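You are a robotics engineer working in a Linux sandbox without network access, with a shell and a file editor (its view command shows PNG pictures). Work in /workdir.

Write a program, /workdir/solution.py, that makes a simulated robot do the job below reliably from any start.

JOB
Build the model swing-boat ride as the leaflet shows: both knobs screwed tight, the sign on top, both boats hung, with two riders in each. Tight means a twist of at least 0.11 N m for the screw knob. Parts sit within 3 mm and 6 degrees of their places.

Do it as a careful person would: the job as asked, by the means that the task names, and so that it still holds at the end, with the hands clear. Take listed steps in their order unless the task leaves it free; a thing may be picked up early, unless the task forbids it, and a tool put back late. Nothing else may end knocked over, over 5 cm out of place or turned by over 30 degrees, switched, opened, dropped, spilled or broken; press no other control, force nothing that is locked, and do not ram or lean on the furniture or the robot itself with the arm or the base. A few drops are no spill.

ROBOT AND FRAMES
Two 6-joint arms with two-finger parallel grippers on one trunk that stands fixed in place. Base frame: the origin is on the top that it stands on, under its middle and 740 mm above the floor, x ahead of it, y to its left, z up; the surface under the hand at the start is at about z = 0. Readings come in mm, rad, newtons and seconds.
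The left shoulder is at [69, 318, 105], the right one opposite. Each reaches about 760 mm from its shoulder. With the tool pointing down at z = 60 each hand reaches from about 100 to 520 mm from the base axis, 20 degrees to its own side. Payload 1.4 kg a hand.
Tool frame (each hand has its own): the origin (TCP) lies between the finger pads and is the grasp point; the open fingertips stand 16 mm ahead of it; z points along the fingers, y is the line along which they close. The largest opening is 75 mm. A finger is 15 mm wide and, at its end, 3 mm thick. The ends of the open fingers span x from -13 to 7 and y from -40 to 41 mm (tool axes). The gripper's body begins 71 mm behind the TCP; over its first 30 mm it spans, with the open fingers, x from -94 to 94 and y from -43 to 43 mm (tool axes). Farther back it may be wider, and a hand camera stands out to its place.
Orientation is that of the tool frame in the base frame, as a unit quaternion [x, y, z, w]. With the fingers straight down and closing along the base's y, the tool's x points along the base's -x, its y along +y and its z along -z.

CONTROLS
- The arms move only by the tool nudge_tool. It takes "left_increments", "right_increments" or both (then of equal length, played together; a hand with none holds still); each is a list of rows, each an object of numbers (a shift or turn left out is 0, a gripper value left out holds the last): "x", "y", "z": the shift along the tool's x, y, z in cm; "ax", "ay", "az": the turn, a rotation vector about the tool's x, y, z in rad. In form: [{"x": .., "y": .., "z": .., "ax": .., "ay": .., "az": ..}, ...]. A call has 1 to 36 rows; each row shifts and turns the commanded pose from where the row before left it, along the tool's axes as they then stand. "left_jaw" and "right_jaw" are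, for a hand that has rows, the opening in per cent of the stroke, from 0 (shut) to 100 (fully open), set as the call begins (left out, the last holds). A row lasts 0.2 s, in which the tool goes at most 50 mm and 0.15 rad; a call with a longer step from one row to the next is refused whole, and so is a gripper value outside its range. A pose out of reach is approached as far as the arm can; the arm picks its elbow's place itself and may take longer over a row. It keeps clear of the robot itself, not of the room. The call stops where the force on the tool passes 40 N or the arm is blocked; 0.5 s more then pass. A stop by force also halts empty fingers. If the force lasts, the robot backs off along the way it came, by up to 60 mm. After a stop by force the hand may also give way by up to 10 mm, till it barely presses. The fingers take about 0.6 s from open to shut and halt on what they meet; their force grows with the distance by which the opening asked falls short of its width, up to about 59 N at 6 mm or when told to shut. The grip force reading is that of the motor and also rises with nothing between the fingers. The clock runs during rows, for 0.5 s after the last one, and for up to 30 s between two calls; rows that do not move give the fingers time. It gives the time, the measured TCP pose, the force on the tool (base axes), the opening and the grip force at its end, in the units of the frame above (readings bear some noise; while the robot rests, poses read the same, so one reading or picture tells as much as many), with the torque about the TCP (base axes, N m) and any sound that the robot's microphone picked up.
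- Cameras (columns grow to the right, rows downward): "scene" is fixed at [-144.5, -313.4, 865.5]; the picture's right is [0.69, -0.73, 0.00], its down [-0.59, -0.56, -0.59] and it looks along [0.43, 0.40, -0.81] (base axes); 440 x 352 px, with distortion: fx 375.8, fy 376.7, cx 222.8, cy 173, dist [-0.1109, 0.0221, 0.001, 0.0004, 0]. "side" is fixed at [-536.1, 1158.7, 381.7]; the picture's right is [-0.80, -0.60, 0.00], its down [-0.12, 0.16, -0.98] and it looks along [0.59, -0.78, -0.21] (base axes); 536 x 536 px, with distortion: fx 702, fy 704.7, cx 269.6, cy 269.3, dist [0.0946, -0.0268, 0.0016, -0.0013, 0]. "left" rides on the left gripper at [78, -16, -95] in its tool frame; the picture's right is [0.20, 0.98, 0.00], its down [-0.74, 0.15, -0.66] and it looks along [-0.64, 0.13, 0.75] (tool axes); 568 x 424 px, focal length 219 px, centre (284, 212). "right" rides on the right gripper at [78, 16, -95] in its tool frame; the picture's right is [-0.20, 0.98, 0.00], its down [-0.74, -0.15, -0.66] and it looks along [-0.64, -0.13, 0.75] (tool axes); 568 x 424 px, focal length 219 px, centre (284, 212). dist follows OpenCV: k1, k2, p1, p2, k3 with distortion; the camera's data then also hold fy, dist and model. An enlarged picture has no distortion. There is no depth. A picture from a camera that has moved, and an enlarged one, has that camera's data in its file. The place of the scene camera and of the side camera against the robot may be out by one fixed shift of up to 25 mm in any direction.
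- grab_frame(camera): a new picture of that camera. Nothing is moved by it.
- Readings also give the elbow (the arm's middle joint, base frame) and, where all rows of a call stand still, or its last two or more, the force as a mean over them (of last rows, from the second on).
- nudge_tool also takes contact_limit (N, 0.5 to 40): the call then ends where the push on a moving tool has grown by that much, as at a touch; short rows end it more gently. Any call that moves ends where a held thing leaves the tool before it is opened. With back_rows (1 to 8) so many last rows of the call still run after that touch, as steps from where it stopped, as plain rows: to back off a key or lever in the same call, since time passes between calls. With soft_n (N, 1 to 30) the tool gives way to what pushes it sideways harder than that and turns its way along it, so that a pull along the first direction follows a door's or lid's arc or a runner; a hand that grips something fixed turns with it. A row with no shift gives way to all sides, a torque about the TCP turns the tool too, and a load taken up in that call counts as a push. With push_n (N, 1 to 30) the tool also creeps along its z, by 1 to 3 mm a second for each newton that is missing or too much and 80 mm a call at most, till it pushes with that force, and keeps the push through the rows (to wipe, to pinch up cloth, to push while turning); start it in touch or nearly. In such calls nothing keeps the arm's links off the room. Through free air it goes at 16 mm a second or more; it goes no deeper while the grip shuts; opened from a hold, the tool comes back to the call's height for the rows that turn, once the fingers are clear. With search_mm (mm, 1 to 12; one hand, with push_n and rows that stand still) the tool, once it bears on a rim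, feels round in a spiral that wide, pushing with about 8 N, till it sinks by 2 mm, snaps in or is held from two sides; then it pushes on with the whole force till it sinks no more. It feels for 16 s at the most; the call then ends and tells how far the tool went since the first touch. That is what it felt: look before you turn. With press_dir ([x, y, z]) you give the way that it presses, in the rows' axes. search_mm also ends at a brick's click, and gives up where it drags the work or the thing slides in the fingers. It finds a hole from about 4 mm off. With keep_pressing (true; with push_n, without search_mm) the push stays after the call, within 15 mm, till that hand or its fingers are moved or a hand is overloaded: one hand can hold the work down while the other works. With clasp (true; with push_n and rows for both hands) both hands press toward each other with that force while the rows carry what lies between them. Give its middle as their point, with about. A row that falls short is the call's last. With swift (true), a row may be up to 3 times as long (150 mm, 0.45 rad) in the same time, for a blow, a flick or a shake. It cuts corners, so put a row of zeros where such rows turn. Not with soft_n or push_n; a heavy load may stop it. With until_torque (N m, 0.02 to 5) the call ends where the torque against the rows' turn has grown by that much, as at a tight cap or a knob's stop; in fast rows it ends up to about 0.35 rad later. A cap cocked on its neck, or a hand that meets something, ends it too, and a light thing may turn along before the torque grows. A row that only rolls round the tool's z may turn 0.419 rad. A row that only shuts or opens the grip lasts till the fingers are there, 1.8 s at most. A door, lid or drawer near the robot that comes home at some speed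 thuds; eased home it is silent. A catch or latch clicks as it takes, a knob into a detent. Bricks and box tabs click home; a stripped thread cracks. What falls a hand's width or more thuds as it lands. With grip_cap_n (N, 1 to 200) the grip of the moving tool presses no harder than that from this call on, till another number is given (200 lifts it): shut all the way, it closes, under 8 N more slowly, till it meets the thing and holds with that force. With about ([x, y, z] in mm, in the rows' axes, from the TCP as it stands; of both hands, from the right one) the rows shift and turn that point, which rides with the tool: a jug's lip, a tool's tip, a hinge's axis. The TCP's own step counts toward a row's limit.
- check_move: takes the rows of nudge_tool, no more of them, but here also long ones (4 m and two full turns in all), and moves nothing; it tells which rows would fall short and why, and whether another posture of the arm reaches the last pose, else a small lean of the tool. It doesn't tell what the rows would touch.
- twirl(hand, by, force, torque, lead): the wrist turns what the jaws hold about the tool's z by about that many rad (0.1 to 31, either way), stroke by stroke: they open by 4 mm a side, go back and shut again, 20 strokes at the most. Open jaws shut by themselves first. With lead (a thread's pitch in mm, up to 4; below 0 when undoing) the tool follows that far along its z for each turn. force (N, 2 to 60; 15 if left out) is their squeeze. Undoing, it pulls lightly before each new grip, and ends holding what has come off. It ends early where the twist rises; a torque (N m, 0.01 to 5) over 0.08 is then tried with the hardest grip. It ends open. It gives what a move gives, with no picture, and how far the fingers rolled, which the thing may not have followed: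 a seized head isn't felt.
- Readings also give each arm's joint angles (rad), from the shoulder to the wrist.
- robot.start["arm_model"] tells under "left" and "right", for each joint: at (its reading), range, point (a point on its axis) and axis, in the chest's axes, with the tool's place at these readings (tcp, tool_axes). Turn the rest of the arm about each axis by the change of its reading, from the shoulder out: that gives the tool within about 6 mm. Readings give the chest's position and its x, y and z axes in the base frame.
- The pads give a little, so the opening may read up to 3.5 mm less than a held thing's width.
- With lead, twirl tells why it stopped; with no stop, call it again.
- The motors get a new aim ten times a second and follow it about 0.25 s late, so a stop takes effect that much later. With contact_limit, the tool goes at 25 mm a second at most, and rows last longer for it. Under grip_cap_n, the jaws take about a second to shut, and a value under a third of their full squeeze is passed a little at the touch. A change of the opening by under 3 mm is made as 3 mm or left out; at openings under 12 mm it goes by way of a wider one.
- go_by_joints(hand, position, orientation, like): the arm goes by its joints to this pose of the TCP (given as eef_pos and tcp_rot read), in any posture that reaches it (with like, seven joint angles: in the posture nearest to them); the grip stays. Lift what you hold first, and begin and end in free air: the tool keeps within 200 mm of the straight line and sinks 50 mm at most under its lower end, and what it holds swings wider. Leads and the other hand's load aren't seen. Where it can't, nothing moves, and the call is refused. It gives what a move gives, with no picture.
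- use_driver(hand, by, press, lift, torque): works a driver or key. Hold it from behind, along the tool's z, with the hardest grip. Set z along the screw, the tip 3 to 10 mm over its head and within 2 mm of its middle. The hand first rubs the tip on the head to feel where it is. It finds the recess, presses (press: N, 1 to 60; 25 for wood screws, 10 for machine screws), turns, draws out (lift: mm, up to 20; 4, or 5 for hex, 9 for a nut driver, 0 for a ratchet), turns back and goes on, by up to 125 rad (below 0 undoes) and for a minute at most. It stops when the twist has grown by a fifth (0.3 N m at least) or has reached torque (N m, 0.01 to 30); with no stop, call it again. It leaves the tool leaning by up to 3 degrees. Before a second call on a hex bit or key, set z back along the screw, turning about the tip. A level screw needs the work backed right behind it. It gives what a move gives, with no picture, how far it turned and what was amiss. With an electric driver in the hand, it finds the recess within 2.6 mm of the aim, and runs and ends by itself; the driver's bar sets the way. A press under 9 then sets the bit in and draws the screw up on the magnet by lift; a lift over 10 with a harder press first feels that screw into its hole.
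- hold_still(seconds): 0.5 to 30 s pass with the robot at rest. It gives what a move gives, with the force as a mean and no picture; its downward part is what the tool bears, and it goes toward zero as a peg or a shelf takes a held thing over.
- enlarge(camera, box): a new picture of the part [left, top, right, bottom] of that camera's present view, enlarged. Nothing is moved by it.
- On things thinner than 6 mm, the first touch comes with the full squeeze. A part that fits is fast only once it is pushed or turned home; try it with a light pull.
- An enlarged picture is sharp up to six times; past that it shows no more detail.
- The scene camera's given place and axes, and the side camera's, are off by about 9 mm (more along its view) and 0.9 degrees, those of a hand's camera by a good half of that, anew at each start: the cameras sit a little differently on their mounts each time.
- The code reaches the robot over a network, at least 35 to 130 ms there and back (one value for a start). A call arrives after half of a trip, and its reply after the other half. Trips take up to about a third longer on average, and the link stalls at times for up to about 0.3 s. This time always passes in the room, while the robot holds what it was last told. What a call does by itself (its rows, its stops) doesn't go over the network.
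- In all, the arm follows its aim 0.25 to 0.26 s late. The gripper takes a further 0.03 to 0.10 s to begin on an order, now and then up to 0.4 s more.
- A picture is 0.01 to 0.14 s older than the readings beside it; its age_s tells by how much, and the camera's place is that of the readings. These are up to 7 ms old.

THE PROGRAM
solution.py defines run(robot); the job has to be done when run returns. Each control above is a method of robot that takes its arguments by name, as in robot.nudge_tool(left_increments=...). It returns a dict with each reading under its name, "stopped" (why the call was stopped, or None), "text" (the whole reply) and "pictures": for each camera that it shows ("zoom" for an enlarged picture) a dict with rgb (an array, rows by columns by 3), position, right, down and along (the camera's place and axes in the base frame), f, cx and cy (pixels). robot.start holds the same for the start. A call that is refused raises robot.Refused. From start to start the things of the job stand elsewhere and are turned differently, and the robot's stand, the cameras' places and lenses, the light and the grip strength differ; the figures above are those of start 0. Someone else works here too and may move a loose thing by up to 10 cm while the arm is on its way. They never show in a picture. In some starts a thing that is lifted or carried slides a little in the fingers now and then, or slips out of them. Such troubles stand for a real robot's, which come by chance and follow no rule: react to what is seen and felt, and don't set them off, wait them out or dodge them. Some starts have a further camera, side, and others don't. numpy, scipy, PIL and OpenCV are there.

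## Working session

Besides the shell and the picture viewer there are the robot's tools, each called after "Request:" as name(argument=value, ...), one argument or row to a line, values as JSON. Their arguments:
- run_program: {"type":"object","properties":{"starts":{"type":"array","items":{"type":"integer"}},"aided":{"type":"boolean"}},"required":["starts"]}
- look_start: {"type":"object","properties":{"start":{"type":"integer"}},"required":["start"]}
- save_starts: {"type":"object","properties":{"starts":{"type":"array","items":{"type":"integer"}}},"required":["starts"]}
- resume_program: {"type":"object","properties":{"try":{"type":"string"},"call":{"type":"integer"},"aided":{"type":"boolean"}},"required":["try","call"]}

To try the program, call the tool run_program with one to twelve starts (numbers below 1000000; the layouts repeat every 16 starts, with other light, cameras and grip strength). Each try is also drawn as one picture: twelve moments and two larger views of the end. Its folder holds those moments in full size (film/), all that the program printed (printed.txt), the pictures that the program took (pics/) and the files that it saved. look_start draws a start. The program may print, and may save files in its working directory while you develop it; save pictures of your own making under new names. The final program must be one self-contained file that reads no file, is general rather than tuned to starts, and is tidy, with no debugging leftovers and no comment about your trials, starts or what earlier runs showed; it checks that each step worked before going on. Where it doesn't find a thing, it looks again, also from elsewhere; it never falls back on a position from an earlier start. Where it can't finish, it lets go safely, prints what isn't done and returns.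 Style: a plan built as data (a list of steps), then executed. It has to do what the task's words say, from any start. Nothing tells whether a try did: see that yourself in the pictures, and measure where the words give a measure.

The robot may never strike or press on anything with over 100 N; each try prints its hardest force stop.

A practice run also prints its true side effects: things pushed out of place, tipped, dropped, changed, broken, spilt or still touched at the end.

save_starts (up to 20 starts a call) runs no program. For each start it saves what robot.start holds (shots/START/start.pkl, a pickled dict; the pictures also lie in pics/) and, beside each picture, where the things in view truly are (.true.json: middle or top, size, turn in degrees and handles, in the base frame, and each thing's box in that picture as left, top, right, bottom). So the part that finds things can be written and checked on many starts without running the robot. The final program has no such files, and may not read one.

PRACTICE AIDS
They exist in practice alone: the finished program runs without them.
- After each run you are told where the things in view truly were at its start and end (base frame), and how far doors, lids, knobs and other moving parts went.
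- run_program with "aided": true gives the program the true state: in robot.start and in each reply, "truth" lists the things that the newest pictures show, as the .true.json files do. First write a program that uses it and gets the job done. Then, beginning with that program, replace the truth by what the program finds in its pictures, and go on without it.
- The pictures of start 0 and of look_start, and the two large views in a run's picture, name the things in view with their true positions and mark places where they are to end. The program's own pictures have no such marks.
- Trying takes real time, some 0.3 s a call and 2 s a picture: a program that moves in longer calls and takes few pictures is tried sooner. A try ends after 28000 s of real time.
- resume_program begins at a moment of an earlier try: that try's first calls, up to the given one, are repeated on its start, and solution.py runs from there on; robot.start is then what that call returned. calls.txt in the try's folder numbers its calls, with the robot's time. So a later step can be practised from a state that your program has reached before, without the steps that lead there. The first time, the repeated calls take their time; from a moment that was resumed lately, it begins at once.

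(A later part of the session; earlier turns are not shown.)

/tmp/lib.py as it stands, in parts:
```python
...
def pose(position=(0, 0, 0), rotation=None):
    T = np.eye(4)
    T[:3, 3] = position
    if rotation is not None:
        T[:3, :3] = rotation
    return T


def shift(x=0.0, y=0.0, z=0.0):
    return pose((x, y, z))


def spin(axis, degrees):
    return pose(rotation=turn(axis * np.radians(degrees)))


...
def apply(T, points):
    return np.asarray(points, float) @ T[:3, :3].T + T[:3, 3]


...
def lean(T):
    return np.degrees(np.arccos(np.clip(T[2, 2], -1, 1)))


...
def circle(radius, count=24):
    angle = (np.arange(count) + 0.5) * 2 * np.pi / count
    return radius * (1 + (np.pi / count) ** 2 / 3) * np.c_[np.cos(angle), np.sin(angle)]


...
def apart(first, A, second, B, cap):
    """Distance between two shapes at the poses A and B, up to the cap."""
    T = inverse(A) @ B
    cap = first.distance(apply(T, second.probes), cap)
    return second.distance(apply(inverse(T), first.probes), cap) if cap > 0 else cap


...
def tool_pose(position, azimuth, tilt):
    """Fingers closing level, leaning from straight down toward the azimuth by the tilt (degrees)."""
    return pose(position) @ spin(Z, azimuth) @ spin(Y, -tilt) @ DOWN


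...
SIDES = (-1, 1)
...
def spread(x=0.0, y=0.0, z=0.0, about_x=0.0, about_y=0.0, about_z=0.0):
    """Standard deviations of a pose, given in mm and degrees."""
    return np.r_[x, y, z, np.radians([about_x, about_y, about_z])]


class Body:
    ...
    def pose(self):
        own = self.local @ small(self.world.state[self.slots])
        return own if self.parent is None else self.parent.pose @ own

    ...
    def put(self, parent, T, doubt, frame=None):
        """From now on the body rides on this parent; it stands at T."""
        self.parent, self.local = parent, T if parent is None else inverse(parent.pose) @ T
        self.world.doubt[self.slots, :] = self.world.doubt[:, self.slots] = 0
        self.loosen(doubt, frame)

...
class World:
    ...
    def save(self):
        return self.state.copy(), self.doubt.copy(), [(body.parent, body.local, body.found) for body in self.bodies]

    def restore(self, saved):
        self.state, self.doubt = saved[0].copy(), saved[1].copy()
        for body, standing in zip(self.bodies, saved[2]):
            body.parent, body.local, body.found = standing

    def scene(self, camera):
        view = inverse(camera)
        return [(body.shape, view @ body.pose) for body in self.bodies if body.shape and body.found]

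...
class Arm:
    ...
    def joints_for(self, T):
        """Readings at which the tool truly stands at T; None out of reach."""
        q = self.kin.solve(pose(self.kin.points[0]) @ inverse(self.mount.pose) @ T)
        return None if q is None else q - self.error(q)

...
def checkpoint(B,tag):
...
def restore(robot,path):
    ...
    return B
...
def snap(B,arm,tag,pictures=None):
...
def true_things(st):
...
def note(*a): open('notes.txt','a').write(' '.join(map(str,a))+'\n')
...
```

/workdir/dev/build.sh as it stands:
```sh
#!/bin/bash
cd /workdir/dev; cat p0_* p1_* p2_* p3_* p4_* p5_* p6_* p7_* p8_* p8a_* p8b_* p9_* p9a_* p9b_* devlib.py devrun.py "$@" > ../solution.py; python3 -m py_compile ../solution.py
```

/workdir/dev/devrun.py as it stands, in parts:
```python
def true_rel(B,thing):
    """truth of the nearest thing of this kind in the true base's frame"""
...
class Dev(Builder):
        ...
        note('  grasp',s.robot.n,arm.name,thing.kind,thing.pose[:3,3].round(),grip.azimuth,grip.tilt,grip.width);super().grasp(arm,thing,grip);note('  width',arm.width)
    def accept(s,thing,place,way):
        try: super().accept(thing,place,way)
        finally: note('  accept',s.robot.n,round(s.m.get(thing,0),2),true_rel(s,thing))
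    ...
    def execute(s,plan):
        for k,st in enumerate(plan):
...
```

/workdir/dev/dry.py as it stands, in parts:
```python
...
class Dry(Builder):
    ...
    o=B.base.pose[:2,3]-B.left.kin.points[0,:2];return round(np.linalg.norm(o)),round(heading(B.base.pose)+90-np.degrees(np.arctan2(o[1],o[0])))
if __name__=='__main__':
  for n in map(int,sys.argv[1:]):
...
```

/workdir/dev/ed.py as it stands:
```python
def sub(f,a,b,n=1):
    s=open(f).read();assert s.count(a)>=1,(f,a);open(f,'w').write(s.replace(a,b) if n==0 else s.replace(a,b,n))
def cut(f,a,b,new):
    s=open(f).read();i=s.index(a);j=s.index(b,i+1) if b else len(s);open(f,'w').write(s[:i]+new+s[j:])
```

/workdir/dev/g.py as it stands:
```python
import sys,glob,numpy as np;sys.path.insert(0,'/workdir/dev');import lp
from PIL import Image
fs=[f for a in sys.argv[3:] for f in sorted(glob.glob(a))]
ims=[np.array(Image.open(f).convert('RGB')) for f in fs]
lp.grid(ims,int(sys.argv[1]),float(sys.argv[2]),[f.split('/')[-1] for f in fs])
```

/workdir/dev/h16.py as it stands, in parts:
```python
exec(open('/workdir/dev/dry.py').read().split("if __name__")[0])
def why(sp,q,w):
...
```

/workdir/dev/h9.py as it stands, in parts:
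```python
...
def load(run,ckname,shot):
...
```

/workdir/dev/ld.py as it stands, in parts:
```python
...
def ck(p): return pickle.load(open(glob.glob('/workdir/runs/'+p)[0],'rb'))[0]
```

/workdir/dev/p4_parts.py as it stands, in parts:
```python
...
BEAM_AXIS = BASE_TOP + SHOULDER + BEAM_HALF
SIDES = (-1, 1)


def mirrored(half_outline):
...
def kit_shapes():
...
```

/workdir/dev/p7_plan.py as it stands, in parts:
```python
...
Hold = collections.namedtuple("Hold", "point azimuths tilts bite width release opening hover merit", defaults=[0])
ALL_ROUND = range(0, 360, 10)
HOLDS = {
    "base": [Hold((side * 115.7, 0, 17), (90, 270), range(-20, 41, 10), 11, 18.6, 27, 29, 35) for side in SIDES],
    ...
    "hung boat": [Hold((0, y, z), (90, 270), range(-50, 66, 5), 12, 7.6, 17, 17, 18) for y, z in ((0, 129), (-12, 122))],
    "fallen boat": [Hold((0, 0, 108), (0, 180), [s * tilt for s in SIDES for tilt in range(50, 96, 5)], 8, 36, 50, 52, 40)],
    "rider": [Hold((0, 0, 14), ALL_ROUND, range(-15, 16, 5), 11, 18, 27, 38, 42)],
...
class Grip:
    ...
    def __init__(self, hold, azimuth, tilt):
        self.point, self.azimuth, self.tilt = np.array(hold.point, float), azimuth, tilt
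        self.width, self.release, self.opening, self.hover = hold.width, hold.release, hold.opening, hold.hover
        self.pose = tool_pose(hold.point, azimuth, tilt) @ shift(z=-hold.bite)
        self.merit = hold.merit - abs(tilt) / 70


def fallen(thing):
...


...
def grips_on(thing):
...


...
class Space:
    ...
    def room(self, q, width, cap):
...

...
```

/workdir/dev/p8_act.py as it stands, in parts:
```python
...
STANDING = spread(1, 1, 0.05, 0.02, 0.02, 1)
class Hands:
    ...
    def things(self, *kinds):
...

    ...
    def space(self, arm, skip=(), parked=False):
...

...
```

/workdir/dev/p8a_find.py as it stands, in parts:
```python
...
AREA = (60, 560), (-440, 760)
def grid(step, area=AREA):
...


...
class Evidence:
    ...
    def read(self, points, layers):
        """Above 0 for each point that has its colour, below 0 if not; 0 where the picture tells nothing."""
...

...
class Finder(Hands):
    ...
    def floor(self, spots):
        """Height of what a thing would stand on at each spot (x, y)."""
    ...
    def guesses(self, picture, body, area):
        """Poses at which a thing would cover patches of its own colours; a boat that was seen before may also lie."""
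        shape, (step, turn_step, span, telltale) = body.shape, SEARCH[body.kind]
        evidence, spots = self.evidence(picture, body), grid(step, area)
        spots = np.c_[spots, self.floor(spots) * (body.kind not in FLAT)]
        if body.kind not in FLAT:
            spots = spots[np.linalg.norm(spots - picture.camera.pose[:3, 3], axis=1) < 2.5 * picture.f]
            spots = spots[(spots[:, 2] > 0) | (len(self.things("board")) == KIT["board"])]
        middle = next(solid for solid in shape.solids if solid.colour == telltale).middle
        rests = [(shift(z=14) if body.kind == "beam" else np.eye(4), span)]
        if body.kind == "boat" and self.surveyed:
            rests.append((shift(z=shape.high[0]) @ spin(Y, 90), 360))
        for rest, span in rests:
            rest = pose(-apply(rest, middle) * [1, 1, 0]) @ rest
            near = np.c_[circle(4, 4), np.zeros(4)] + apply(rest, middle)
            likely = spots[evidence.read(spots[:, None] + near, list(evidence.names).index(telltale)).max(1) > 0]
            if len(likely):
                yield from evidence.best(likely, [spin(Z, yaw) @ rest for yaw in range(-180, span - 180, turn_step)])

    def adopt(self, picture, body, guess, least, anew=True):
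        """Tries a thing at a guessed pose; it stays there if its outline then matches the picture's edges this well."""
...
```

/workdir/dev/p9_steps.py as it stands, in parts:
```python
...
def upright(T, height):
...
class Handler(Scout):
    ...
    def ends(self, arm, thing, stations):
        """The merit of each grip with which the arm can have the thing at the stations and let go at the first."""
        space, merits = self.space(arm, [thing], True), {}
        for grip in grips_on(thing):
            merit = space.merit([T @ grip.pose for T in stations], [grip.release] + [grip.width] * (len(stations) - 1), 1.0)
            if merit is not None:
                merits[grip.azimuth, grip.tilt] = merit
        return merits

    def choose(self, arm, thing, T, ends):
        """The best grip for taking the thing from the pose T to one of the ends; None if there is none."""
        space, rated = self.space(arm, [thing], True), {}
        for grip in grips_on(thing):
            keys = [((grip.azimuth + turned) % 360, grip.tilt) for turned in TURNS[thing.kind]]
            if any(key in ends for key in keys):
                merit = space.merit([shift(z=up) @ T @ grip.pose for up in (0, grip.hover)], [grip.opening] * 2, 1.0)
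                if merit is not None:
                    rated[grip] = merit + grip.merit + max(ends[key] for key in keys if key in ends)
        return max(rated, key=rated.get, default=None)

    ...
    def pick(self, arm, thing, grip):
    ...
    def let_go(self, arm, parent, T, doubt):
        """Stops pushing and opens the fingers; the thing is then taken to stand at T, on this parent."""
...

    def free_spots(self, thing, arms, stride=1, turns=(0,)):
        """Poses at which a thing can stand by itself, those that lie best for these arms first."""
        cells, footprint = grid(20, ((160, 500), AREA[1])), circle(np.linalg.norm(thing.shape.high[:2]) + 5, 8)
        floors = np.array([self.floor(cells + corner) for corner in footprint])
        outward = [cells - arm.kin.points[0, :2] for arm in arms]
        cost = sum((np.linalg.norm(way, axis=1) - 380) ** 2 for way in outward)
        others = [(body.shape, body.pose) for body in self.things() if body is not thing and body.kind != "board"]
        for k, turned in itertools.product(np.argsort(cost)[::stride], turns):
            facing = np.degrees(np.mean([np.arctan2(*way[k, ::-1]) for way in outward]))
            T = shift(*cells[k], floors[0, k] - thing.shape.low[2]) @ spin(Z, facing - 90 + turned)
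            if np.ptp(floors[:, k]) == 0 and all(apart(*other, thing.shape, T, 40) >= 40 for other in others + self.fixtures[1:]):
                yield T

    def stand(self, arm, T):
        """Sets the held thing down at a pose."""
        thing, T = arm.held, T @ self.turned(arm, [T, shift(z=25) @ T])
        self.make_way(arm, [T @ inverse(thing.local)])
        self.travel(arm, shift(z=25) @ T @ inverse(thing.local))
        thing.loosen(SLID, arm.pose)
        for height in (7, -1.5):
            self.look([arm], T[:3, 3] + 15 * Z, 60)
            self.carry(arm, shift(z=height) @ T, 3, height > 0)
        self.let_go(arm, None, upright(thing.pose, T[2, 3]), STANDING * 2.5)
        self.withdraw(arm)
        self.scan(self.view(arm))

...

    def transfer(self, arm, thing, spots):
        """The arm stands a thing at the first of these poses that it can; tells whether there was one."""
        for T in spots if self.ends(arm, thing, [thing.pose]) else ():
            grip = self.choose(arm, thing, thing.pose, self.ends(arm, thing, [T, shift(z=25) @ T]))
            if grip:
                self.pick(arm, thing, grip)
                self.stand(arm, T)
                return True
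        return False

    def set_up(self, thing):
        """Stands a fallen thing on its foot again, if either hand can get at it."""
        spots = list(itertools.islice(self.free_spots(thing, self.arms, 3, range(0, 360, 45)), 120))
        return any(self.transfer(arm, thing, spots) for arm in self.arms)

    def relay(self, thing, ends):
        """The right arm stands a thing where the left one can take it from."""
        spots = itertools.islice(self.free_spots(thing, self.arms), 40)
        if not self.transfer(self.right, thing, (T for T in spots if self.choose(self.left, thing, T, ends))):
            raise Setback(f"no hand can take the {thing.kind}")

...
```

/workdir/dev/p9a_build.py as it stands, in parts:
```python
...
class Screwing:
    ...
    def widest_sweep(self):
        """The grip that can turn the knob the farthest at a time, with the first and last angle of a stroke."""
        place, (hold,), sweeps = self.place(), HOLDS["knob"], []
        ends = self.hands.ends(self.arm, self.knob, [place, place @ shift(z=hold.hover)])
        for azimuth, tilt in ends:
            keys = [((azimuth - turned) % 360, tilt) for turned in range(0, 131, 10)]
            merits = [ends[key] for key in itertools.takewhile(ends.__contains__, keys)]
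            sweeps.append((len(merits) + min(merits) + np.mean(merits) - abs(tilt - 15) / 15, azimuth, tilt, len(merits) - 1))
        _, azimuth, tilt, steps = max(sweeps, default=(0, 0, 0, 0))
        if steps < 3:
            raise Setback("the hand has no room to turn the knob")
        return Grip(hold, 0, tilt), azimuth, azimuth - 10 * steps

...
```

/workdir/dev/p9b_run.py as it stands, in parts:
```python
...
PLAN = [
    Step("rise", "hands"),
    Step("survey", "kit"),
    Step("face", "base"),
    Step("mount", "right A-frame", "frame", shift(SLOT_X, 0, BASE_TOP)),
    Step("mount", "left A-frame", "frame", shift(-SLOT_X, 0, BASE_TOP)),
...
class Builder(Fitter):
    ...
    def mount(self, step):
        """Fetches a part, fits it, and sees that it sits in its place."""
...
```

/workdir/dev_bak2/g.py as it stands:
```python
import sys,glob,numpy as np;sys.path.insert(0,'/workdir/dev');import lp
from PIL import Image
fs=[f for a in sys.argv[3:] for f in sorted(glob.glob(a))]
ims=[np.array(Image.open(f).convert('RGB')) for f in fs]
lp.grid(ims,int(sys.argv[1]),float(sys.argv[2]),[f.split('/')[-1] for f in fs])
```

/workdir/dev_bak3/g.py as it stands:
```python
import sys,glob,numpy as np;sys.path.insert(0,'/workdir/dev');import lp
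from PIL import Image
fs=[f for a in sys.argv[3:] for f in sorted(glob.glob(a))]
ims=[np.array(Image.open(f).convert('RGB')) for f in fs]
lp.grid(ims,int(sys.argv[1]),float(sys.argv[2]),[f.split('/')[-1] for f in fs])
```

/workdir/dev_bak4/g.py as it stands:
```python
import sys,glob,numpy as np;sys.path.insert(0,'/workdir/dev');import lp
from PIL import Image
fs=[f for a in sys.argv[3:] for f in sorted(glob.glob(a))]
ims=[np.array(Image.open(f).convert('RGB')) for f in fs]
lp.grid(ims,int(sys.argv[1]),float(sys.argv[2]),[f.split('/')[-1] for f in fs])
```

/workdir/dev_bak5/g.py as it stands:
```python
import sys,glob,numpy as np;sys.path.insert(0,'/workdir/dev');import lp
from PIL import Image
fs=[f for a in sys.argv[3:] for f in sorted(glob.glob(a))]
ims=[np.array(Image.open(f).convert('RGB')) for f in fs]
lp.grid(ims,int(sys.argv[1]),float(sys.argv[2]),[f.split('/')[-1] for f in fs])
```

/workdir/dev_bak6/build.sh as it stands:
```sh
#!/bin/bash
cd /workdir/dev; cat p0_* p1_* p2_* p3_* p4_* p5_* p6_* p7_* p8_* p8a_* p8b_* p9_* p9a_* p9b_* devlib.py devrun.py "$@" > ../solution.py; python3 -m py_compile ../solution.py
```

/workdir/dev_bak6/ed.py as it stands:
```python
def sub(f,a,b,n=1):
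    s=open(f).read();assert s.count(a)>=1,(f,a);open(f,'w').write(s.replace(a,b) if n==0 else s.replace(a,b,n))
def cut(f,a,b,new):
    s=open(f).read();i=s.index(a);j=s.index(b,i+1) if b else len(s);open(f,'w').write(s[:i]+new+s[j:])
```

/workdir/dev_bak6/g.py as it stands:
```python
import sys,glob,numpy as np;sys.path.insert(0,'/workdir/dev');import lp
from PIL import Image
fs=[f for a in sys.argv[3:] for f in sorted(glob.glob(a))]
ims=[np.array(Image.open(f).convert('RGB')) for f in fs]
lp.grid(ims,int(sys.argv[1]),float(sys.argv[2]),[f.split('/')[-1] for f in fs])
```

Request:
resume_program(
  try="053_start220",
  call=679,
  aided=true,
)

```text
start 220: the program ran to its end; ended at 1451 s after 119 calls; force stops 0; side effects: none; picture: runs/057_start220/film.png
truly, at the start (base frame, mm): ride base middle [329.0, 139.0, 11.0], turned -96.0 degrees; a-frame middle [392.0, 474.0, 91.0], turned -81.0 degrees; a-frame middle [406.0, 376.0, 91.0], turned -81.0 degrees; cross beam middle [213.0, 417.0, 34.0], turned -81.0 degrees; swing boat middle [397.0, -86.0, 88.0], turned -89.0 degrees; swing boat middle [399.0, -186.0, 88.0], turned -89.0 degrees; rider doll middle [227.0, -75.0, 39.0], turned -89.0 degrees; rider doll middle [228.0, -130.0, 39.0], turned -89.0 degrees; rider doll middle [229.0, -185.0, 39.0], turned -89.0 degrees; rider doll middle [231.0, -240.0, 39.0], turned -89.0 degrees; ride sign middle [294.0, -158.0, 33.0], turned -89.0 degrees; screw knob middle [278.0, 457.0, 34.0], turned -81.0 degrees; screw knob middle [293.0, 359.0, 34.0], turned -81.0 degrees; boat board middle [329.0, -158.0, 10.0], turned -89.0 degrees; frame board middle [322.0, 434.0, 14.0], turned -81.0 degrees; swing-boat ride leaflet middle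 [598.0, 91.0, 133.0], turned -92.0 degrees
truly, at the end (base frame, mm): ride base middle [314.0, 154.0, 11.0], turned -78.0 degrees; a-frame middle [293.0, 251.0, 93.0], turned 102.0 degrees; a-frame middle [334.0, 57.0, 93.0], turned -78.0 degrees; cross beam middle [314.0, 154.0, 163.0], turned 102.0 degrees; swing boat middle [324.0, 105.0, 124.0], turned -78.0 degrees; swing boat middle [304.0, 203.0, 124.0], turned -78.0 degrees; rider doll middle [227.0, -75.0, 39.0], turned -89.0 degrees; rider doll middle [228.0, -130.0, 39.0], turned -89.0 degrees; rider doll middle [229.0, -185.0, 39.0], turned -89.0 degrees; rider doll middle [231.0, -240.0, 39.0], turned -89.0 degrees; ride sign middle [314.0, 153.0, 181.0], turned -78.0 degrees; screw knob middle [293.0, 251.0, 183.0], turned 160.0 degrees; screw knob middle [334.0, 57.0, 183.0], turned 67.0 degrees; boat board middle [329.0, -158.0, 10.0], turned -89.0 degrees; swing-boat ride leaflet middle [598.0, 91.0, 133.0], turned -92.0 degrees; frame board middle [322.0, 434.0, 14.0], turned -81.0 degrees
[]
```

```bash
cd /workdir/runs && for r in 055_start220 057_start220; do echo == $r; head -16 $r/notes.txt | cut -c1-200; grep -n -A14 '^69[0] ' $r/calls.txt | head -16; done
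```

```text
== 055_start220
STEP right boat 679 500
  grasp 679 left boat [392. -92.  20.] 90 55 7.6
    685 bas0 boa96 boa69 boa64 
    686 boa44 
    689 bas57 boa95 fra89 boa54 boa73 kno0 
    692 boa33 
    693 bas58 boa92 fra94 bea33 boa61 boa71 kno12 
  width 7.3
    698 bas17 boa99 fra100 boa*67 boa65 true-est [-0.3 -0.8 -0.3] tilt 0
  RECOVER 699
    704 boa89 boa89 
    708 bas96 boa91 boa95 fra65 fra87 bea52 boa94 rid84 rid79 rid83 
    711 bas96 boa90 boa99 fra77 fra74 bea58 boa87 kno93 kno88 rid88 rid93 rid93 rid93 sig35 
    714 bas86 boa88 boa98 fra72 fra84 bea59 boa90 kno76 kno50 rid78 rid76 sig69 
    717 bas91 boa99 fra79 bea97 kno50 
    720 bas92 boa90 boa84 rid63 rid59 rid79 
690:690 1327.4 s nudge_tool
691-691 1328.4 s nudge_tool
692-692 1328.5 s enlarge
693-693 1328.6 s grab_frame
694-694 1329.6 s nudge_tool
695-695 1330.6 s nudge_tool
696-696 1333.0 s nudge_tool
697-697 1333.0 s grab_frame
698-698 1333.2 s enlarge
699-699 1338.2 s nudge_tool
700-700 1339.2 s nudge_tool
701-701 1340.2 s nudge_tool
702-702 1344.1 s nudge_tool
703-703 1345.7 s nudge_tool
704-704 1345.8 s grab_frame
== 057_start220
STEP right boat 679 0
  grasp 679 left boat [392. -92.  20.] 90 50 7.6
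    685 bas92 boa97 fra95 boa71 boa77 
    686 boa67 
    690 bas95 boa98 fra72 bea100 boa58 boa73 kno19 
    693 boa47 
  width 7.3
    697 bas90 boa97 fra73 bea90 boa*72 boa86 kno52 true-est [-0.7 -0.5 -0.9] tilt 0
    703 boa98 fra45 fra100 bea83 boa*49 kno87 sig92 true-est [ 0.3  0.8 -2.7] tilt 1
    706 bas75 boa97 boa99 fra82 fra82 bea80 boa*57 boa94 kno81 rid83 rid60 rid75 sig87 true-est [ 0.4 -0.4 -0.9] tilt 1
    710 bas93 boa99 fra99 fra74 bea69 boa*55 kno76 kno71 sig66 true-est [-0.1 -0.  -0.7] tilt 1
    714 bas80 boa100 boa94 fra92 fra80 bea68 boa*64 kno65 kno82 sig66 true-est [-0.5 -0.6 -0.6] tilt 1
    719 fra99 bea69 boa*71 kno67 sig73 boa90 true-est [-0.4 -0.1  0.3] tilt 0
      off 719 [ 0.5 -0.5 -0. ]
    725 bas49 boa100 boa94 fra88 fra82 bea67 boa70 kno70 kno72 sig60 
      off 725 [ 0.3 -0.   0.2]
690:690 1325.6 s enlarge
691-691 1326.6 s nudge_tool
692-692 1327.7 s nudge_tool
693-693 1327.8 s enlarge
694-694 1329.0 s nudge_tool
695-695 1331.4 s nudge_tool
696-696 1331.5 s grab_frame
697-697 1331.6 s enlarge
698-698 1340.2 s nudge_tool
699-699 1341.4 s nudge_tool
700-700 1342.4 s nudge_tool
701-701 1347.1 s nudge_tool
702-702 1348.3 s nudge_tool
703-703 1348.4 s grab_frame
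704-704 1348.6 s grab_frame
```

```bash
cd /workdir/dev && cat > x27.py <<'E'
def run(robot):
    B=restore(robot,'/workdir/runs/053_start220/ck_679_11.pkl')
    for a in B.arms: a.read(robot.start);a.command=a.aim=a.q
    b=min(B.things('boat'),key=lambda b:np.linalg.norm(b.pose[:2,3]-[392,-92]));b.found=False;B.robot.n=700
    print(B.execute(PLAN[11:13]))
E
python3 - <<'E'
import sys;sys.path.insert(0,'/workdir/dev')
from ed import *
sub('devrun.py','''    def accept(s,''','''    def adopt(s,picture,body,guess,least,anew=True):
        r=super().adopt(picture,body,guess,least,anew)
        if s.surveyed:
            note('   adopt',s.robot.n,body.kind,guess[:3,3].round(),round(lean(guess)),r,apply(body.pose,body.shape.middle).round(),round(lean(body.pose)),true_rel(s,body) if r else '')
            if r: s.last=[picture];s.last_scene=[s.world.scene(picture.camera.pose)];snap(s,None,'a');s.last=s.last_scene=None
        return r
    def set_up(s,thing):
        checkpoint(s,'su');r=super().set_up(thing);print('   set_up',s.robot.n,r);return r
    def accept(s,''')
E
./build.sh x27.py
```

```text
(no output)
```

Request:
resume_program(
  try="053_start220",
  call=700,
  aided=true,
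)

```text
start 220: the program ran to its end; ended at 1452 s after 84 calls; force stops 0; side effects: none; picture: runs/058_start220/film.png
truly, at the start (base frame, mm): ride base middle [329.0, 139.0, 11.0], turned -96.0 degrees; a-frame middle [392.0, 474.0, 91.0], turned -81.0 degrees; a-frame middle [406.0, 376.0, 91.0], turned -81.0 degrees; cross beam middle [213.0, 417.0, 34.0], turned -81.0 degrees; swing boat middle [397.0, -86.0, 88.0], turned -89.0 degrees; swing boat middle [399.0, -186.0, 88.0], turned -89.0 degrees; rider doll middle [227.0, -75.0, 39.0], turned -89.0 degrees; rider doll middle [228.0, -130.0, 39.0], turned -89.0 degrees; rider doll middle [229.0, -185.0, 39.0], turned -89.0 degrees; rider doll middle [231.0, -240.0, 39.0], turned -89.0 degrees; ride sign middle [294.0, -158.0, 33.0], turned -89.0 degrees; screw knob middle [278.0, 457.0, 34.0], turned -81.0 degrees; screw knob middle [293.0, 359.0, 34.0], turned -81.0 degrees; boat board middle [329.0, -158.0, 10.0], turned -89.0 degrees; frame board middle [322.0, 434.0, 14.0], turned -81.0 degrees; swing-boat ride leaflet middle [598.0, 91.0, 133.0], turned -92.0 degrees
truly, at the end (base frame, mm): ride base middle [314.0, 154.0, 11.0], turned -78.0 degrees; a-frame middle [293.0, 251.0, 93.0], turned 102.0 degrees; a-frame middle [334.0, 57.0, 93.0], turned -78.0 degrees; cross beam middle [314.0, 154.0, 163.0], turned 102.0 degrees; swing boat middle [468.0, 12.0, 11.0], turned 107.0 degrees; swing boat middle [324.0, 105.0, 124.0], turned -78.0 degrees; rider doll middle [227.0, -75.0, 39.0], turned -89.0 degrees; rider doll middle [228.0, -130.0, 39.0], turned -89.0 degrees; rider doll middle [229.0, -185.0, 39.0], turned -89.0 degrees; rider doll middle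 [231.0, -240.0, 39.0], turned -89.0 degrees; ride sign middle [314.0, 153.0, 181.0], turned -78.0 degrees; screw knob middle [293.0, 251.0, 183.0], turned 160.0 degrees; screw knob middle [334.0, 57.0, 183.0], turned 67.0 degrees; boat board middle [329.0, -158.0, 10.0], turned -89.0 degrees; swing-boat ride leaflet middle [599.0, 91.0, 133.0], turned -92.0 degrees; frame board middle [322.0, 434.0, 14.0], turned -81.0 degrees
   set_up 715 False
   set_up 784 False
mount left boat: no boat is found that a hand can get at
   recover at 784
   set_up 784 False
mount left boat: no boat is found that a hand can get at
   recover at 784
   set_up 784 False
mount left boat: no boat is found that a hand can get at
   recover at 784
   set_up 784 False
mount left boat: no boat is found that a hand can get at
   recover at 784
   set_up 784 False
mount left boat: no boat is found that a hand can get at
   recover at 784
   set_up 784 False
mount left boat: no boat is found that a hand can get at
   recover at 784
   set_up 784 False
mount left boat: no boat is found that a hand can get at
   recover at 784
   set_up 784 False
mount left boat: no boat is found that a hand can get at
   recover at 784
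[Step(action='mount', name='left boat', kind='boat', place=array([[  1.,   0.,   0., -50.],
       [  0.,   1.,   0.,   0.],
       [  0.,   0.,   1.,  56.],
       [  0.,   0.,   0.,   1.]]), on='base')]
```

```bash
cd /workdir/runs/058_start220 && head -30 notes.txt | cut -c1-200; ls *_a.jpg ck*; python3 /workdir/dev/g.py 2 1.1 $(ls d07[01]*.jpg | head -6)
```

```text
STEP right boat 700 15
    703 bas98 boa99 boa99 fra64 fra93 bea84 boa92 kno65 rid67 rid73 
   adopt 703 boat [440.  68.   0.] 0 False [392. -92.  88.] 0 
   adopt 703 boat [444.  70.  15.] 90 False [392. -92.  88.] 0 
   adopt 703 boat [380.  38.  37.] 90 False [392. -92.  88.] 0 
   adopt 703 boat [505.  70.  15.] 90 False [392. -92.  88.] 0 
    706 bas95 boa98 boa86 fra71 fra91 bea58 boa92 kno82 kno77 rid69 rid70 sig97 
   adopt 706 boat [432.  64.   0.] 0 False [392. -92.  88.] 0 
   adopt 706 boat [484.  76.   0.] 0 False [392. -92.  88.] 0 
   adopt 706 boat [384.  52.  22.] 0 False [392. -92.  88.] 0 
   adopt 706 boat [479.  58.  15.] 90 False [392. -92.  88.] 0 
   adopt 706 boat [419.  53.  15.] 90 False [392. -92.  88.] 0 
    709 bas64 boa92 boa85 rid64 rid62 rid71 
   adopt 709 boat [444.  60.   0.] 0 False [392. -92.  88.] 0 
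   adopt 709 boat [445.  71.  15.] 90 True [466.   7.   9.] 95 true-est [ 0.4 -2.7  1.5] tilt 96
    712 bas99 boa97 boa78 fra81 fra87 bea74 boa58 boa83 kno84 kno76 rid98 rid94 rid97 rid91 sig59 
   adopt 712 boat [445.  70.  16.] 94 True [461.   8.  16.] 93 true-est [ 2.5  1.8 -5.7] tilt 96
    715 bas80 boa100 fra69 fra74 bea82 boa70 kno96 sig94 
   adopt 715 boat [443.  71.  18.] 93 False [463.   7.  14.] 93 
  grasp 715 right boat [ 393. -192.   20.] 90 25 7.6
    720 boa99 boa50 boa94 
   adopt 720 boat [445.  70.  16.] 93 True [466.   7.  10.] 95 true-est [ 0.5 -2.8  0.9] tilt 96
    721 boa99 boa88 
    723 boa98 boa98 
    726 boa99 boa86 boa92 
  width 7.0
    731 boa99 boa79 boa*78 true-est [-0.4  0.2 -0.7] tilt 0
    735 bas87 boa99 boa85 fra71 fra70 bea52 boa58 boa*58 kno54 rid87 rid89 rid93 rid96 sig53 true-est [ 0.2  1.  -0.7] tilt 1
    737 bas99 boa100 boa*59 rid100 true-est [ 0.3  0.  -0.1] tilt 1
    742 bas84 boa98 boa98 fra79 fra71 bea53 boa52 boa75 kno60 rid85 rid81 rid94 rid94 sig67 
ck_715_su.pkl
ck_784_12.pkl
ck_784_su.pkl
d0709_0_a.jpg
d0712_0_a.jpg
d0720_0_a.jpg
```

View /tmp/m.png

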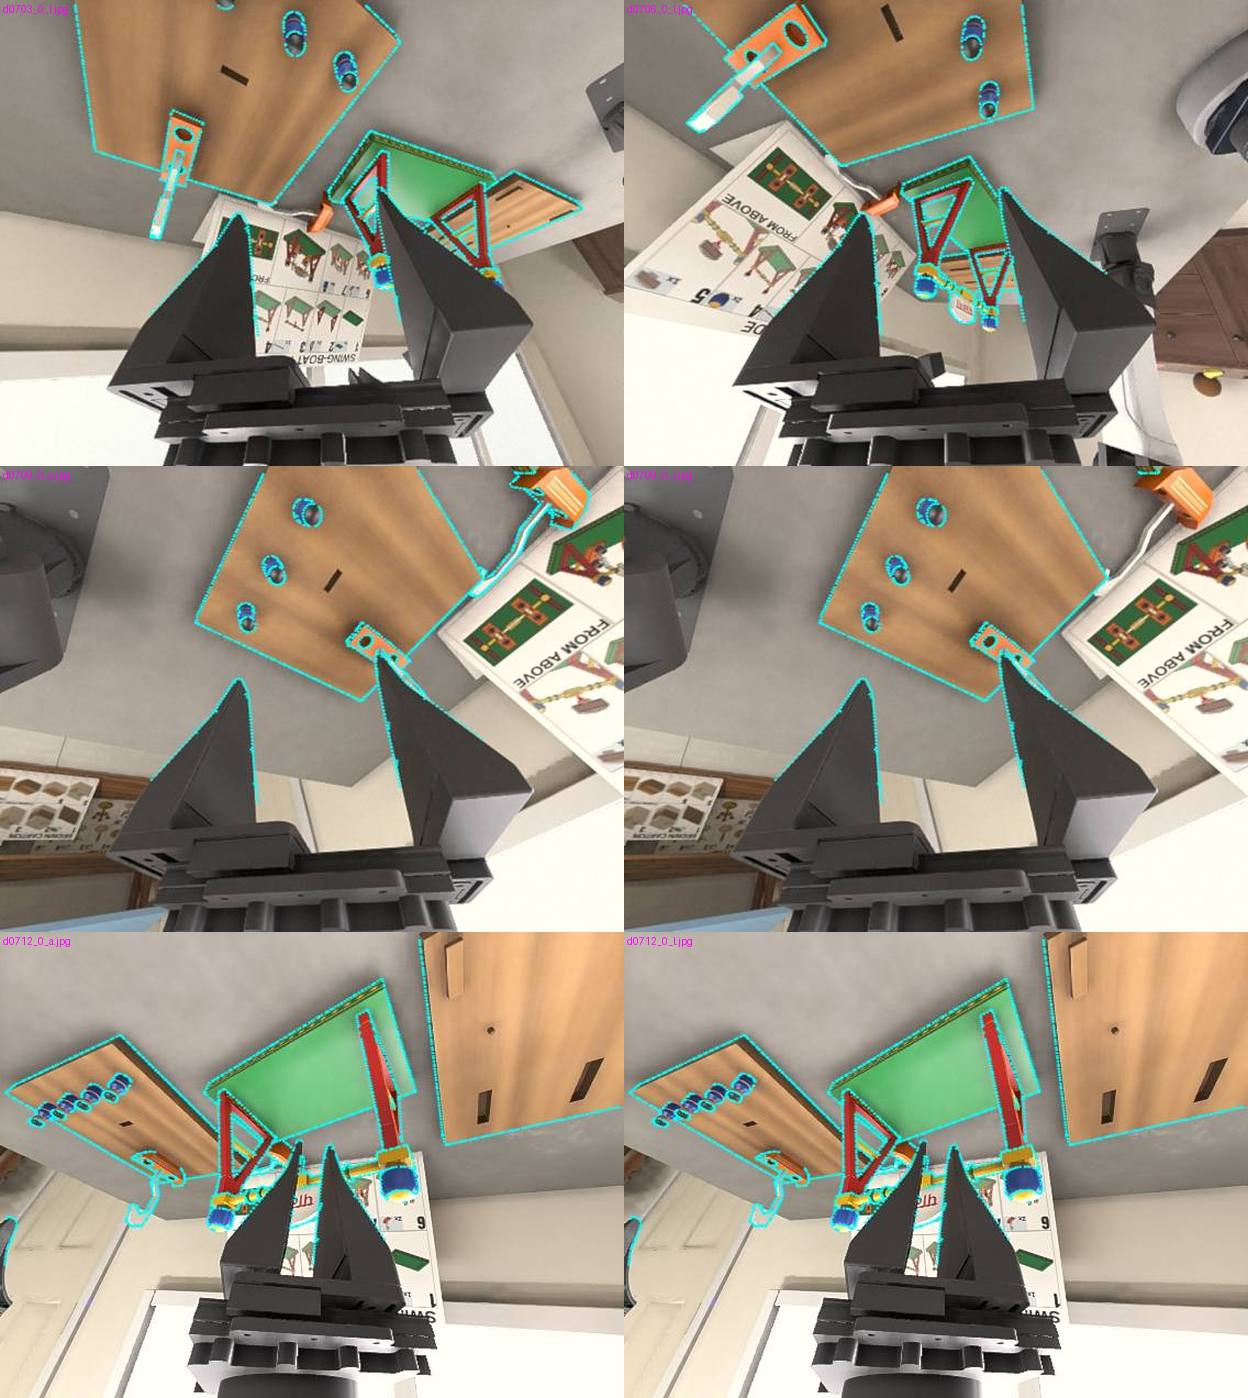

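```bash
cd /workdir/dev && sed -i 's/+open(.\/workdir\/dev\/devlib.py.).read()/+open("\/workdir\/dev\/devlib.py").read()+open("\/workdir\/dev\/devrun.py").read()/' ld.py && head -3 ld.py | cut -c1-300 && cat > i1.py <<'E'
exec(open('/workdir/dev/ld.py').read())
B=ck('058*/ck_784_su.pkl');b=[b for b in B.things('boat') if fallen(b)][0];print(b.pose, B.fixtures[-1][1][:3,3])
for name,P,w,bite in(('head',(0,0,108),52,12),('up',(0,15.1,87),22,11),('low',(0,0,40),22,9)):
  for fix in (0,50):
    F=B.fixtures[-1];B.fixtures[-1]=F[0],shift(fix)@F[1]
    for arm in B.arms:
        sp=B.space(arm,[b],True);o=[]
        for az in(0,180):
            for t in [s*t for s in SIDES for t in range(50,131,10)]:
                T=b.pose@tool_pose(P,az,t)@shift(z=-bite);q=arm.joints_for(T)
                if T[2,2]<0 and arm.kin.room(q)>.03: o.append((az,t,round(sp.room(q,w,8),1)))
        print(name,fix,arm.name,o)
    B.fixtures[-1]=F
E
python3 i1.py 2>&1 | sed 's/np.float64//g'; cat ../shots/4/pics/*scene.true.json | python3 -c "
import json,sys
for t in json.load(sys.stdin)['things']:
    if 'leaf' in t['name']: print(t)"
```

```text
import sys,types,pickle,glob,os
_src=''.join(open(f).read() for f in sorted(glob.glob('/workdir/dev/p[0-9]*_*.py'),key=lambda f:os.path.basename(f).split('_')[0]))+open("/workdir/dev/devlib.py").read()+open("/workdir/dev/devrun.py").read()
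open('/tmp/lib.py','w').write(_src)
[[ -0.03   0.96   0.29 445.05]
 [  0.09   0.29  -0.95  70.48]
 [ -1.    -0.    -0.1   17.25]
 [  0.     0.     0.     1.  ]] [486.7   0.    0. ]
head 0 left [(0, 120, (-7.4)), (0, 130, (-6.7))]
head 0 right [(0, 50, (-17.0)), (0, 60, (-7.3)), (0, 70, (-8.7)), (0, 80, (-9.5)), (0, 90, (-9.3)), (0, 100, (-9.8)), (180, -50, (-0.5)), (180, -60, (-0.2)), (180, -70, (-18.9)), (180, -80, (-15.0))]
head 50 left [(0, 120, (-7.4)), (0, 130, (-6.7))]
head 50 right [(0, 50, (-10.0)), (0, 60, (-7.3)), (0, 70, (-8.7)), (0, 80, (-9.5)), (0, 90, (-9.3)), (0, 100, (-9.8)), (180, -50, (-0.5)), (180, -60, (-0.2)), (180, -70, (-8.7)), (180, -80, (-8.0))]
up 0 left [(0, 110, (-14.3)), (0, 120, (-8.9)), (0, 130, (-8.6))]
up 0 right [(0, 50, (-21.6)), (0, 60, (-4.7)), (0, 70, (-3.0)), (0, 80, (-41.3)), (0, 90, (-31.4)), (180, -50, (-23.9)), (180, -60, (-18.3)), (180, -70, (-12.9))]
up 50 left [(0, 110, (-14.3)), (0, 120, (1.7)), (0, 130, (1.1))]
up 50 right [(0, 50, (-13.1)), (0, 60, (-14.1)), (0, 70, (-5.4)), (0, 80, (0.9)), (0, 90, (3.4)), (180, -50, (0.8)), (180, -60, (1.1)), (180, -70, (1.6))]
low 0 left [(0, 100, (2.4)), (0, 110, (5.1)), (0, 120, (4.5)), (0, 130, (4.2))]
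low 0 right [(0, 50, (-9.9)), (0, 60, (-9.0)), (0, 70, (-23.9)), (0, 80, (-14.6)), (0, 90, (-4.8)), (180, -50, (-7.5)), (180, -60, (3.1)), (180, -70, (4.4))]
low 50 left [(0, 100, (4.7)), (0, 110, (5.1)), (0, 120, (4.5)), (0, 130, (4.2))]
low 50 right [(0, 50, (-9.9)), (0, 60, (-9.0)), (0, 70, (5.4)), (0, 80, (5.7)), (0, 90, (6.1)), (180, -50, (-4.6)), (180, -60, (4.1)), (180, -70, (4.4))]
```

```bash
cd /workdir/dev && cat > /tmp/e.py <<'E'
import sys;sys.path.insert(0,'/workdir/dev')
from ed import *
cut('p7_plan.py','    "fallen boat"','    "rider"','''    "fallen boat": [Hold((0, 0, 108), (0, 180), SIDEWAYS, 11, 36, 48, 50, 40),
                    Hold((0, 15.1, 87), (0, 180), SIDEWAYS, 11, 6.2, 20, 24, 40),
                    Hold((0, 0, 40), (0, 180), SIDEWAYS, 8, 6, 20, 24, 40)],
''')
sub('p7_plan.py','''ALL_ROUND = range(0, 360, 10)
''','''ALL_ROUND, SIDEWAYS = range(0, 360, 10), (*range(-130, -45, 10), *range(50, 135, 10))
''')
sub('p7_plan.py','''        self.point, self.azimuth, self.tilt = np.array(hold.point, float), azimuth, tilt
''','''        self.hold, self.point, self.azimuth, self.tilt = hold, np.array(hold.point, float), azimuth, tilt
''')
sub('p9_steps.py','merits[grip.azimuth, grip.tilt] = merit','merits[grip.hold, grip.azimuth, grip.tilt] = merit')
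sub('p9_steps.py','keys = [((grip.azimuth + turned)','keys = [(grip.hold, (grip.azimuth + turned)')
sub('p9a_build.py','''        for azimuth, tilt in ends:
            keys = [((azimuth''','''        for _, azimuth, tilt in ends:
            keys = [(hold, (azimuth''')
sub('p4_parts.py','''SIDES = (-1, 1)
''','''SIDES = (-1, 1)
LYING = shift(z=14.7) @ spin(Y, 96)
''')
sub('p8a_find.py','rests.append((shift(z=shape.high[0]) @ spin(Y, 90), 360))','rests.append((LYING, 360))')
cut('p9_steps.py','    def free_spots(self','    def stand(self','''    def free_spots(self, thing, arms, stride=1, turns=(0,), rest=np.eye(4)):
        """Poses at which a thing can rest by itself, those that lie best for these arms first."""
        cells, corners = grid(20, ((160, 500), AREA[1])), apply(rest, thing.shape.corners)
        rest = pose(-np.r_[apply(rest, thing.shape.middle)[:2], corners[:, 2].min()]) @ rest
        outward = [cells - arm.kin.points[0, :2] for arm in arms]
        cost = sum((np.linalg.norm(way, axis=1) - 380) ** 2 for way in outward)
        plain = min(self.things("board"), key=lambda board: board.pose[1, 3])
        others = [(body.shape, body.pose) for body in self.things() if body not in (thing, plain)] + self.fixtures[1:]
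        for k, turned in itertools.product(np.argsort(cost)[::stride], turns):
            facing = np.degrees(np.mean([np.arctan2(*way[k, ::-1]) for way in outward]))
            T = shift(*cells[k]) @ spin(Z, facing - 90 + turned) @ rest
            footprint = apply(T, thing.shape.corners)[:, :2] + circle(6, 4)[:, None]
            floors = self.floor(footprint.reshape(-1, 2))
            T = shift(z=floors[0]) @ T
            if np.ptp(floors) == 0 and all(apart(*other, thing.shape, T, 40) >= 40 for other in others):
                yield T

''')
sub('p9_steps.py','''        self.let_go(arm, None, upright(thing.pose, T[2, 3]), STANDING * 2.5)
''','''        if fallen(thing):
            self.let_go(arm, None, thing.pose, spread(2, 2, 2, 3, 3, 3))
        else:
            self.let_go(arm, None, upright(thing.pose, T[2, 3]), STANDING * 2.5)
''')
cut('p9_steps.py','    def set_up(self','    def relay(self','''    def set_up(self, boat):
        """Stands a fallen boat up, if a hand can get at it; from an awkward place it is first laid in the open."""
        def moved(*rests):
            spots = [T for rest in rests for T in itertools.islice(self.free_spots(boat, self.arms, 5, range(0, 360, 45), rest), 80)]
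            return any(self.transfer(arm, boat, spots) for arm in self.arms)

        lying = LYING @ spin(Z, 0 if boat.pose[2, 0] < 0 else 180)
        return moved(np.eye(4)) or moved(lying) and moved(np.eye(4))

''')
sub('p9_steps.py','''        def moved(*rests):
            spots = [T for rest in rests for T in itertools.islice(self.free_spots(boat, self.arms, 5, range(0, 360, 45), rest), 80)]
''','''        def moved(rest):
            spots = list(itertools.islice(self.free_spots(boat, self.arms, 5, range(0, 360, 45), rest), 80))
''')
cut('p9_steps.py','    def transfer(self','    def set_up(self','''    def transfer(self, arm, thing, spots):
        """The arm sets a thing down at the first of these poses that it can; tells whether there was one."""
        grips = self.takings(arm, thing, thing.pose, grips_on(thing))
        for T in spots if grips else ():
            grip = self.choose(arm, thing, thing.pose, self.ends(arm, thing, [T, shift(z=25) @ T], grips))
            if grip:
                self.pick(arm, thing, grip)
                self.stand(arm, T)
                return True
        return False

''')
E
python3 /tmp/e.py; grep -n "self.ends(\|hands.ends(\|self.choose(" p*.py
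```

```text
p9_steps.py:228:            grip = self.choose(arm, thing, thing.pose, self.ends(arm, thing, [T, shift(z=25) @ T], grips))
p9_steps.py:247:        if not self.transfer(self.right, thing, (T for T in spots if self.choose(self.left, thing, T, ends))):
p9_steps.py:256:        ends = self.ends(self.left, loose[0], stations)
p9_steps.py:263:                grip = self.choose(self.left, thing, thing.pose, ends)
p9a_build.py:158:        ends = self.hands.ends(self.arm, self.knob, [place, place @ shift(z=hold.hover)])
```

```bash
cd /workdir/dev && cat > /tmp/e.py <<'E'
import sys;sys.path.insert(0,'/workdir/dev')
from ed import *
cut('p9_steps.py','        grips = self.takings','            if grip:','''        for T in spots if self.ends(arm, thing, [thing.pose]) else ():
            grip = self.choose(arm, thing, thing.pose, self.ends(arm, thing, [T, shift(z=25) @ T]))
''')
E
python3 /tmp/e.py; cat > i2.py <<'E'
# random lying boats, dry
src=open('/workdir/dev/dry.py').read();exec(src[:src.index("if __name__")])
n=int(sys.argv[1]);B=Dry(n)
for st in PLAN[2:11]: getattr(B,st.action)(st)
saved=B.world.save();rng=np.random.default_rng(n);qs=[a.joints_for(a.parked) for a in B.arms]
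for k in range(int(sys.argv[2])):
    B.world.restore(saved);B.log=[]
    for a,q in zip(B.arms,qs): a.q=a.command=a.aim=q;a.held=None
    b=max(B.things('boat'),key=lambda b:b.pose[1,3])
    while 1:
        c=rng.uniform([300,-280],[500,250]);T=shift(*c)@spin(Z,rng.uniform(0,360))@shift(-60)@LYING@spin(Z,180*rng.integers(2))
        f=B.floor(apply(T,b.shape.corners)[:,:2]);T=shift(z=f[:4].max()+.5)@T
        if all(apart(o.shape,o.pose,b.shape,T,5)>-1 for o in B.things() if o is not b) and np.ptp(f[:12])==0: break
    b.put(None,T,spread());t0=time.time()
    try:
        r=B.set_up(b)
        if r: B.mount(PLAN[11]);B.mount(PLAN[12])
    except Setback as e: r=str(e)
    print(n,c.round(),round(np.degrees(np.arctan2(T[1,2],T[0,2]))),round(T[2,3]),r,' '.join(x for x in B.log if 'boa' in x or '!' in x),round(time.time()-t0),flush=True)
E
(OMP_NUM_THREADS=1 python3 i2.py 12 12 > /tmp/d1 2>&1 & OMP_NUM_THREADS=1 python3 i2.py 4 12 > /tmp/d2 2>&1; wait); cat /tmp/d1 /tmp/d2
```

```text
12 [489. 209.] -43 15 False  6
12 [487.  64.] -46 15 False  6
12 [412. 200.] 102 15 False  6
12 [489. 220.] 171 15 False  1
12 [460. 114.] -18 15 False  6
12 [480. -15.] 162 15 False  1
12 [484. 154.] 37 15 False  6
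12 [497.  43.] 172 15 False  1
12 [432. 246.] 68 15 False  6
12 [488. -26.] 157 15 False  1
12 [471. 195.] 8 15 False  6
12 [499.  84.] -35 15 False  1
4 [481. 151.] -64 15 False  1
4 [479. 234.] -60 15 False  7
4 [466. 243.] -106 15 False  1
4 [486. 130.] 137 15 False  1
4 [426. 190.] 150 15 False  7
4 [451. 184.] -132 15 False  7
4 [489. 129.] -2 15 False  7
4 [480. 227.] -96 15 False  1
4 [468.  78.] 90 15 False  22
4 [483. 110.] -144 15 False  1
4 [ 488. -249.] -150 15 False  1
4 [492. 124.] -134 15 False  1
```

```bash
cd /workdir/dev && sed -i 's/LYING = shift(z=14.7)/LYING = shift(z=17.7)/' p4_parts.py && (OMP_NUM_THREADS=1 python3 i2.py 12 14 > /tmp/d1 2>&1 & OMP_NUM_THREADS=1 python3 i2.py 4 14 > /tmp/d2 2>&1; wait); cat /tmp/d1 /tmp/d2; python3 - <<'E'
exec(open('/workdir/dev/ld.py').read())
import json
for n in range(16):
    tr={}
    for f in glob.glob(f'/workdir/shots/{n}/pics/*.true.json'):
        for t in json.load(open(f))['things']: tr[t['name']]=t
    L=true_things(list(tr.values()));sh=kit_shapes()
    far=max(apply(T,sh[k].corners)[:,0].max() for k,T in L if k=='board')
    l=[t for k,t in tr.items() if 'leaf' in k][0];print(n,round(far),l['centre'],l['yaw'],l.get('size'),l.get('tilt'),round(l['centre'][0]-far))
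E
```

```text
12 [489. 209.] -43 18 False  6
12 [487.  64.] -46 18 False  6
12 [334. 134.] -31 40 False  1
12 [412. 200.] 102 18 True Lboa/t70[424. 141.] Lboa/t35[ 160. -100.] Rboa/t20[ 400. -187.] Lboa/t20[160.  -0.] 6
12 [489. 220.] 171 18 False  6
12 [460. 114.] -18 18 False  6
12 [480. -15.] 162 18 False  1
12 [484. 154.] 37 18 False  5
12 [ 314. -168.] 68 38 True Lboa/t-50[ 291. -224.] Rboa/t20[ 160. -100.] Lboa/t25[160.  -0.] Rboa/t20[ 400. -187.] Lboa/t20[160.  -0.] 6
12 [421. -37.] 69 38 True Lboa/t-50[400. -94.] Lboa/t35[ 160. -100.] Rboa/t20[ 400. -187.] Lboa/t20[160.  -0.] 5
12 [ 320. -155.] 1 38 False Rboa/t110[ 260. -156.] 19
12 [497.  43.] 172 18 False  1
12 [432. 246.] 68 18 False  6
12 [488. -26.] 157 18 False  1
4 [338. -36.] 130 38 True Lboa/t-50[377. -82.] Lboa/t40[160. 180.] Lboa/t60[ 394. -135.] 7
4 [375. -96.] -10 38 False  1
4 [ 347. -238.] -76 38 no hand can take the boat Rboa/t60[ 333. -180.] Lboa/t60[ 394. -135.] 12
4 [348. -12.] 26 38 True Lboa/t100[293. -38.] Rboa/t-50[156. 127.] Lboa/t40[160. 180.] Lboa/t60[ 394. -135.] 26
4 [377. -25.] 40 38 True Lboa/t90[331. -64.] Rboa/t-50[156. 127.] Lboa/t40[160. 180.] Lboa/t60[ 394. -135.] 24
4 [481. 151.] -64 18 False  1
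4 [479. 234.] -60 18 the left arm has no room Lboa/t130[449. 286.] 5
4 [466. 243.] -106 18 the left arm has no room Lboa/t90[483. 301.] 5
4 [486. 130.] 137 18 the left arm has no room Lboa/t-60[530.  89.] 6
4 [426. 190.] 150 18 False  7
4 [451. 184.] -132 18 False  7
4 [352. 195.] 48 40 no hand can take the boat Lboa/t80[312. 150.] Lboa/t60[ 394. -135.] 9
4 [321. 181.] 105 40 False  1
4 [345. -32.] 50 38 True Lboa/t-50[306. -78.] Lboa/t40[160. 180.] Lboa/t60[ 394. -135.] 7Traceback (most recent call last):
  File "<stdin>", line 9, in <module>
IndexError: list index out of range
```

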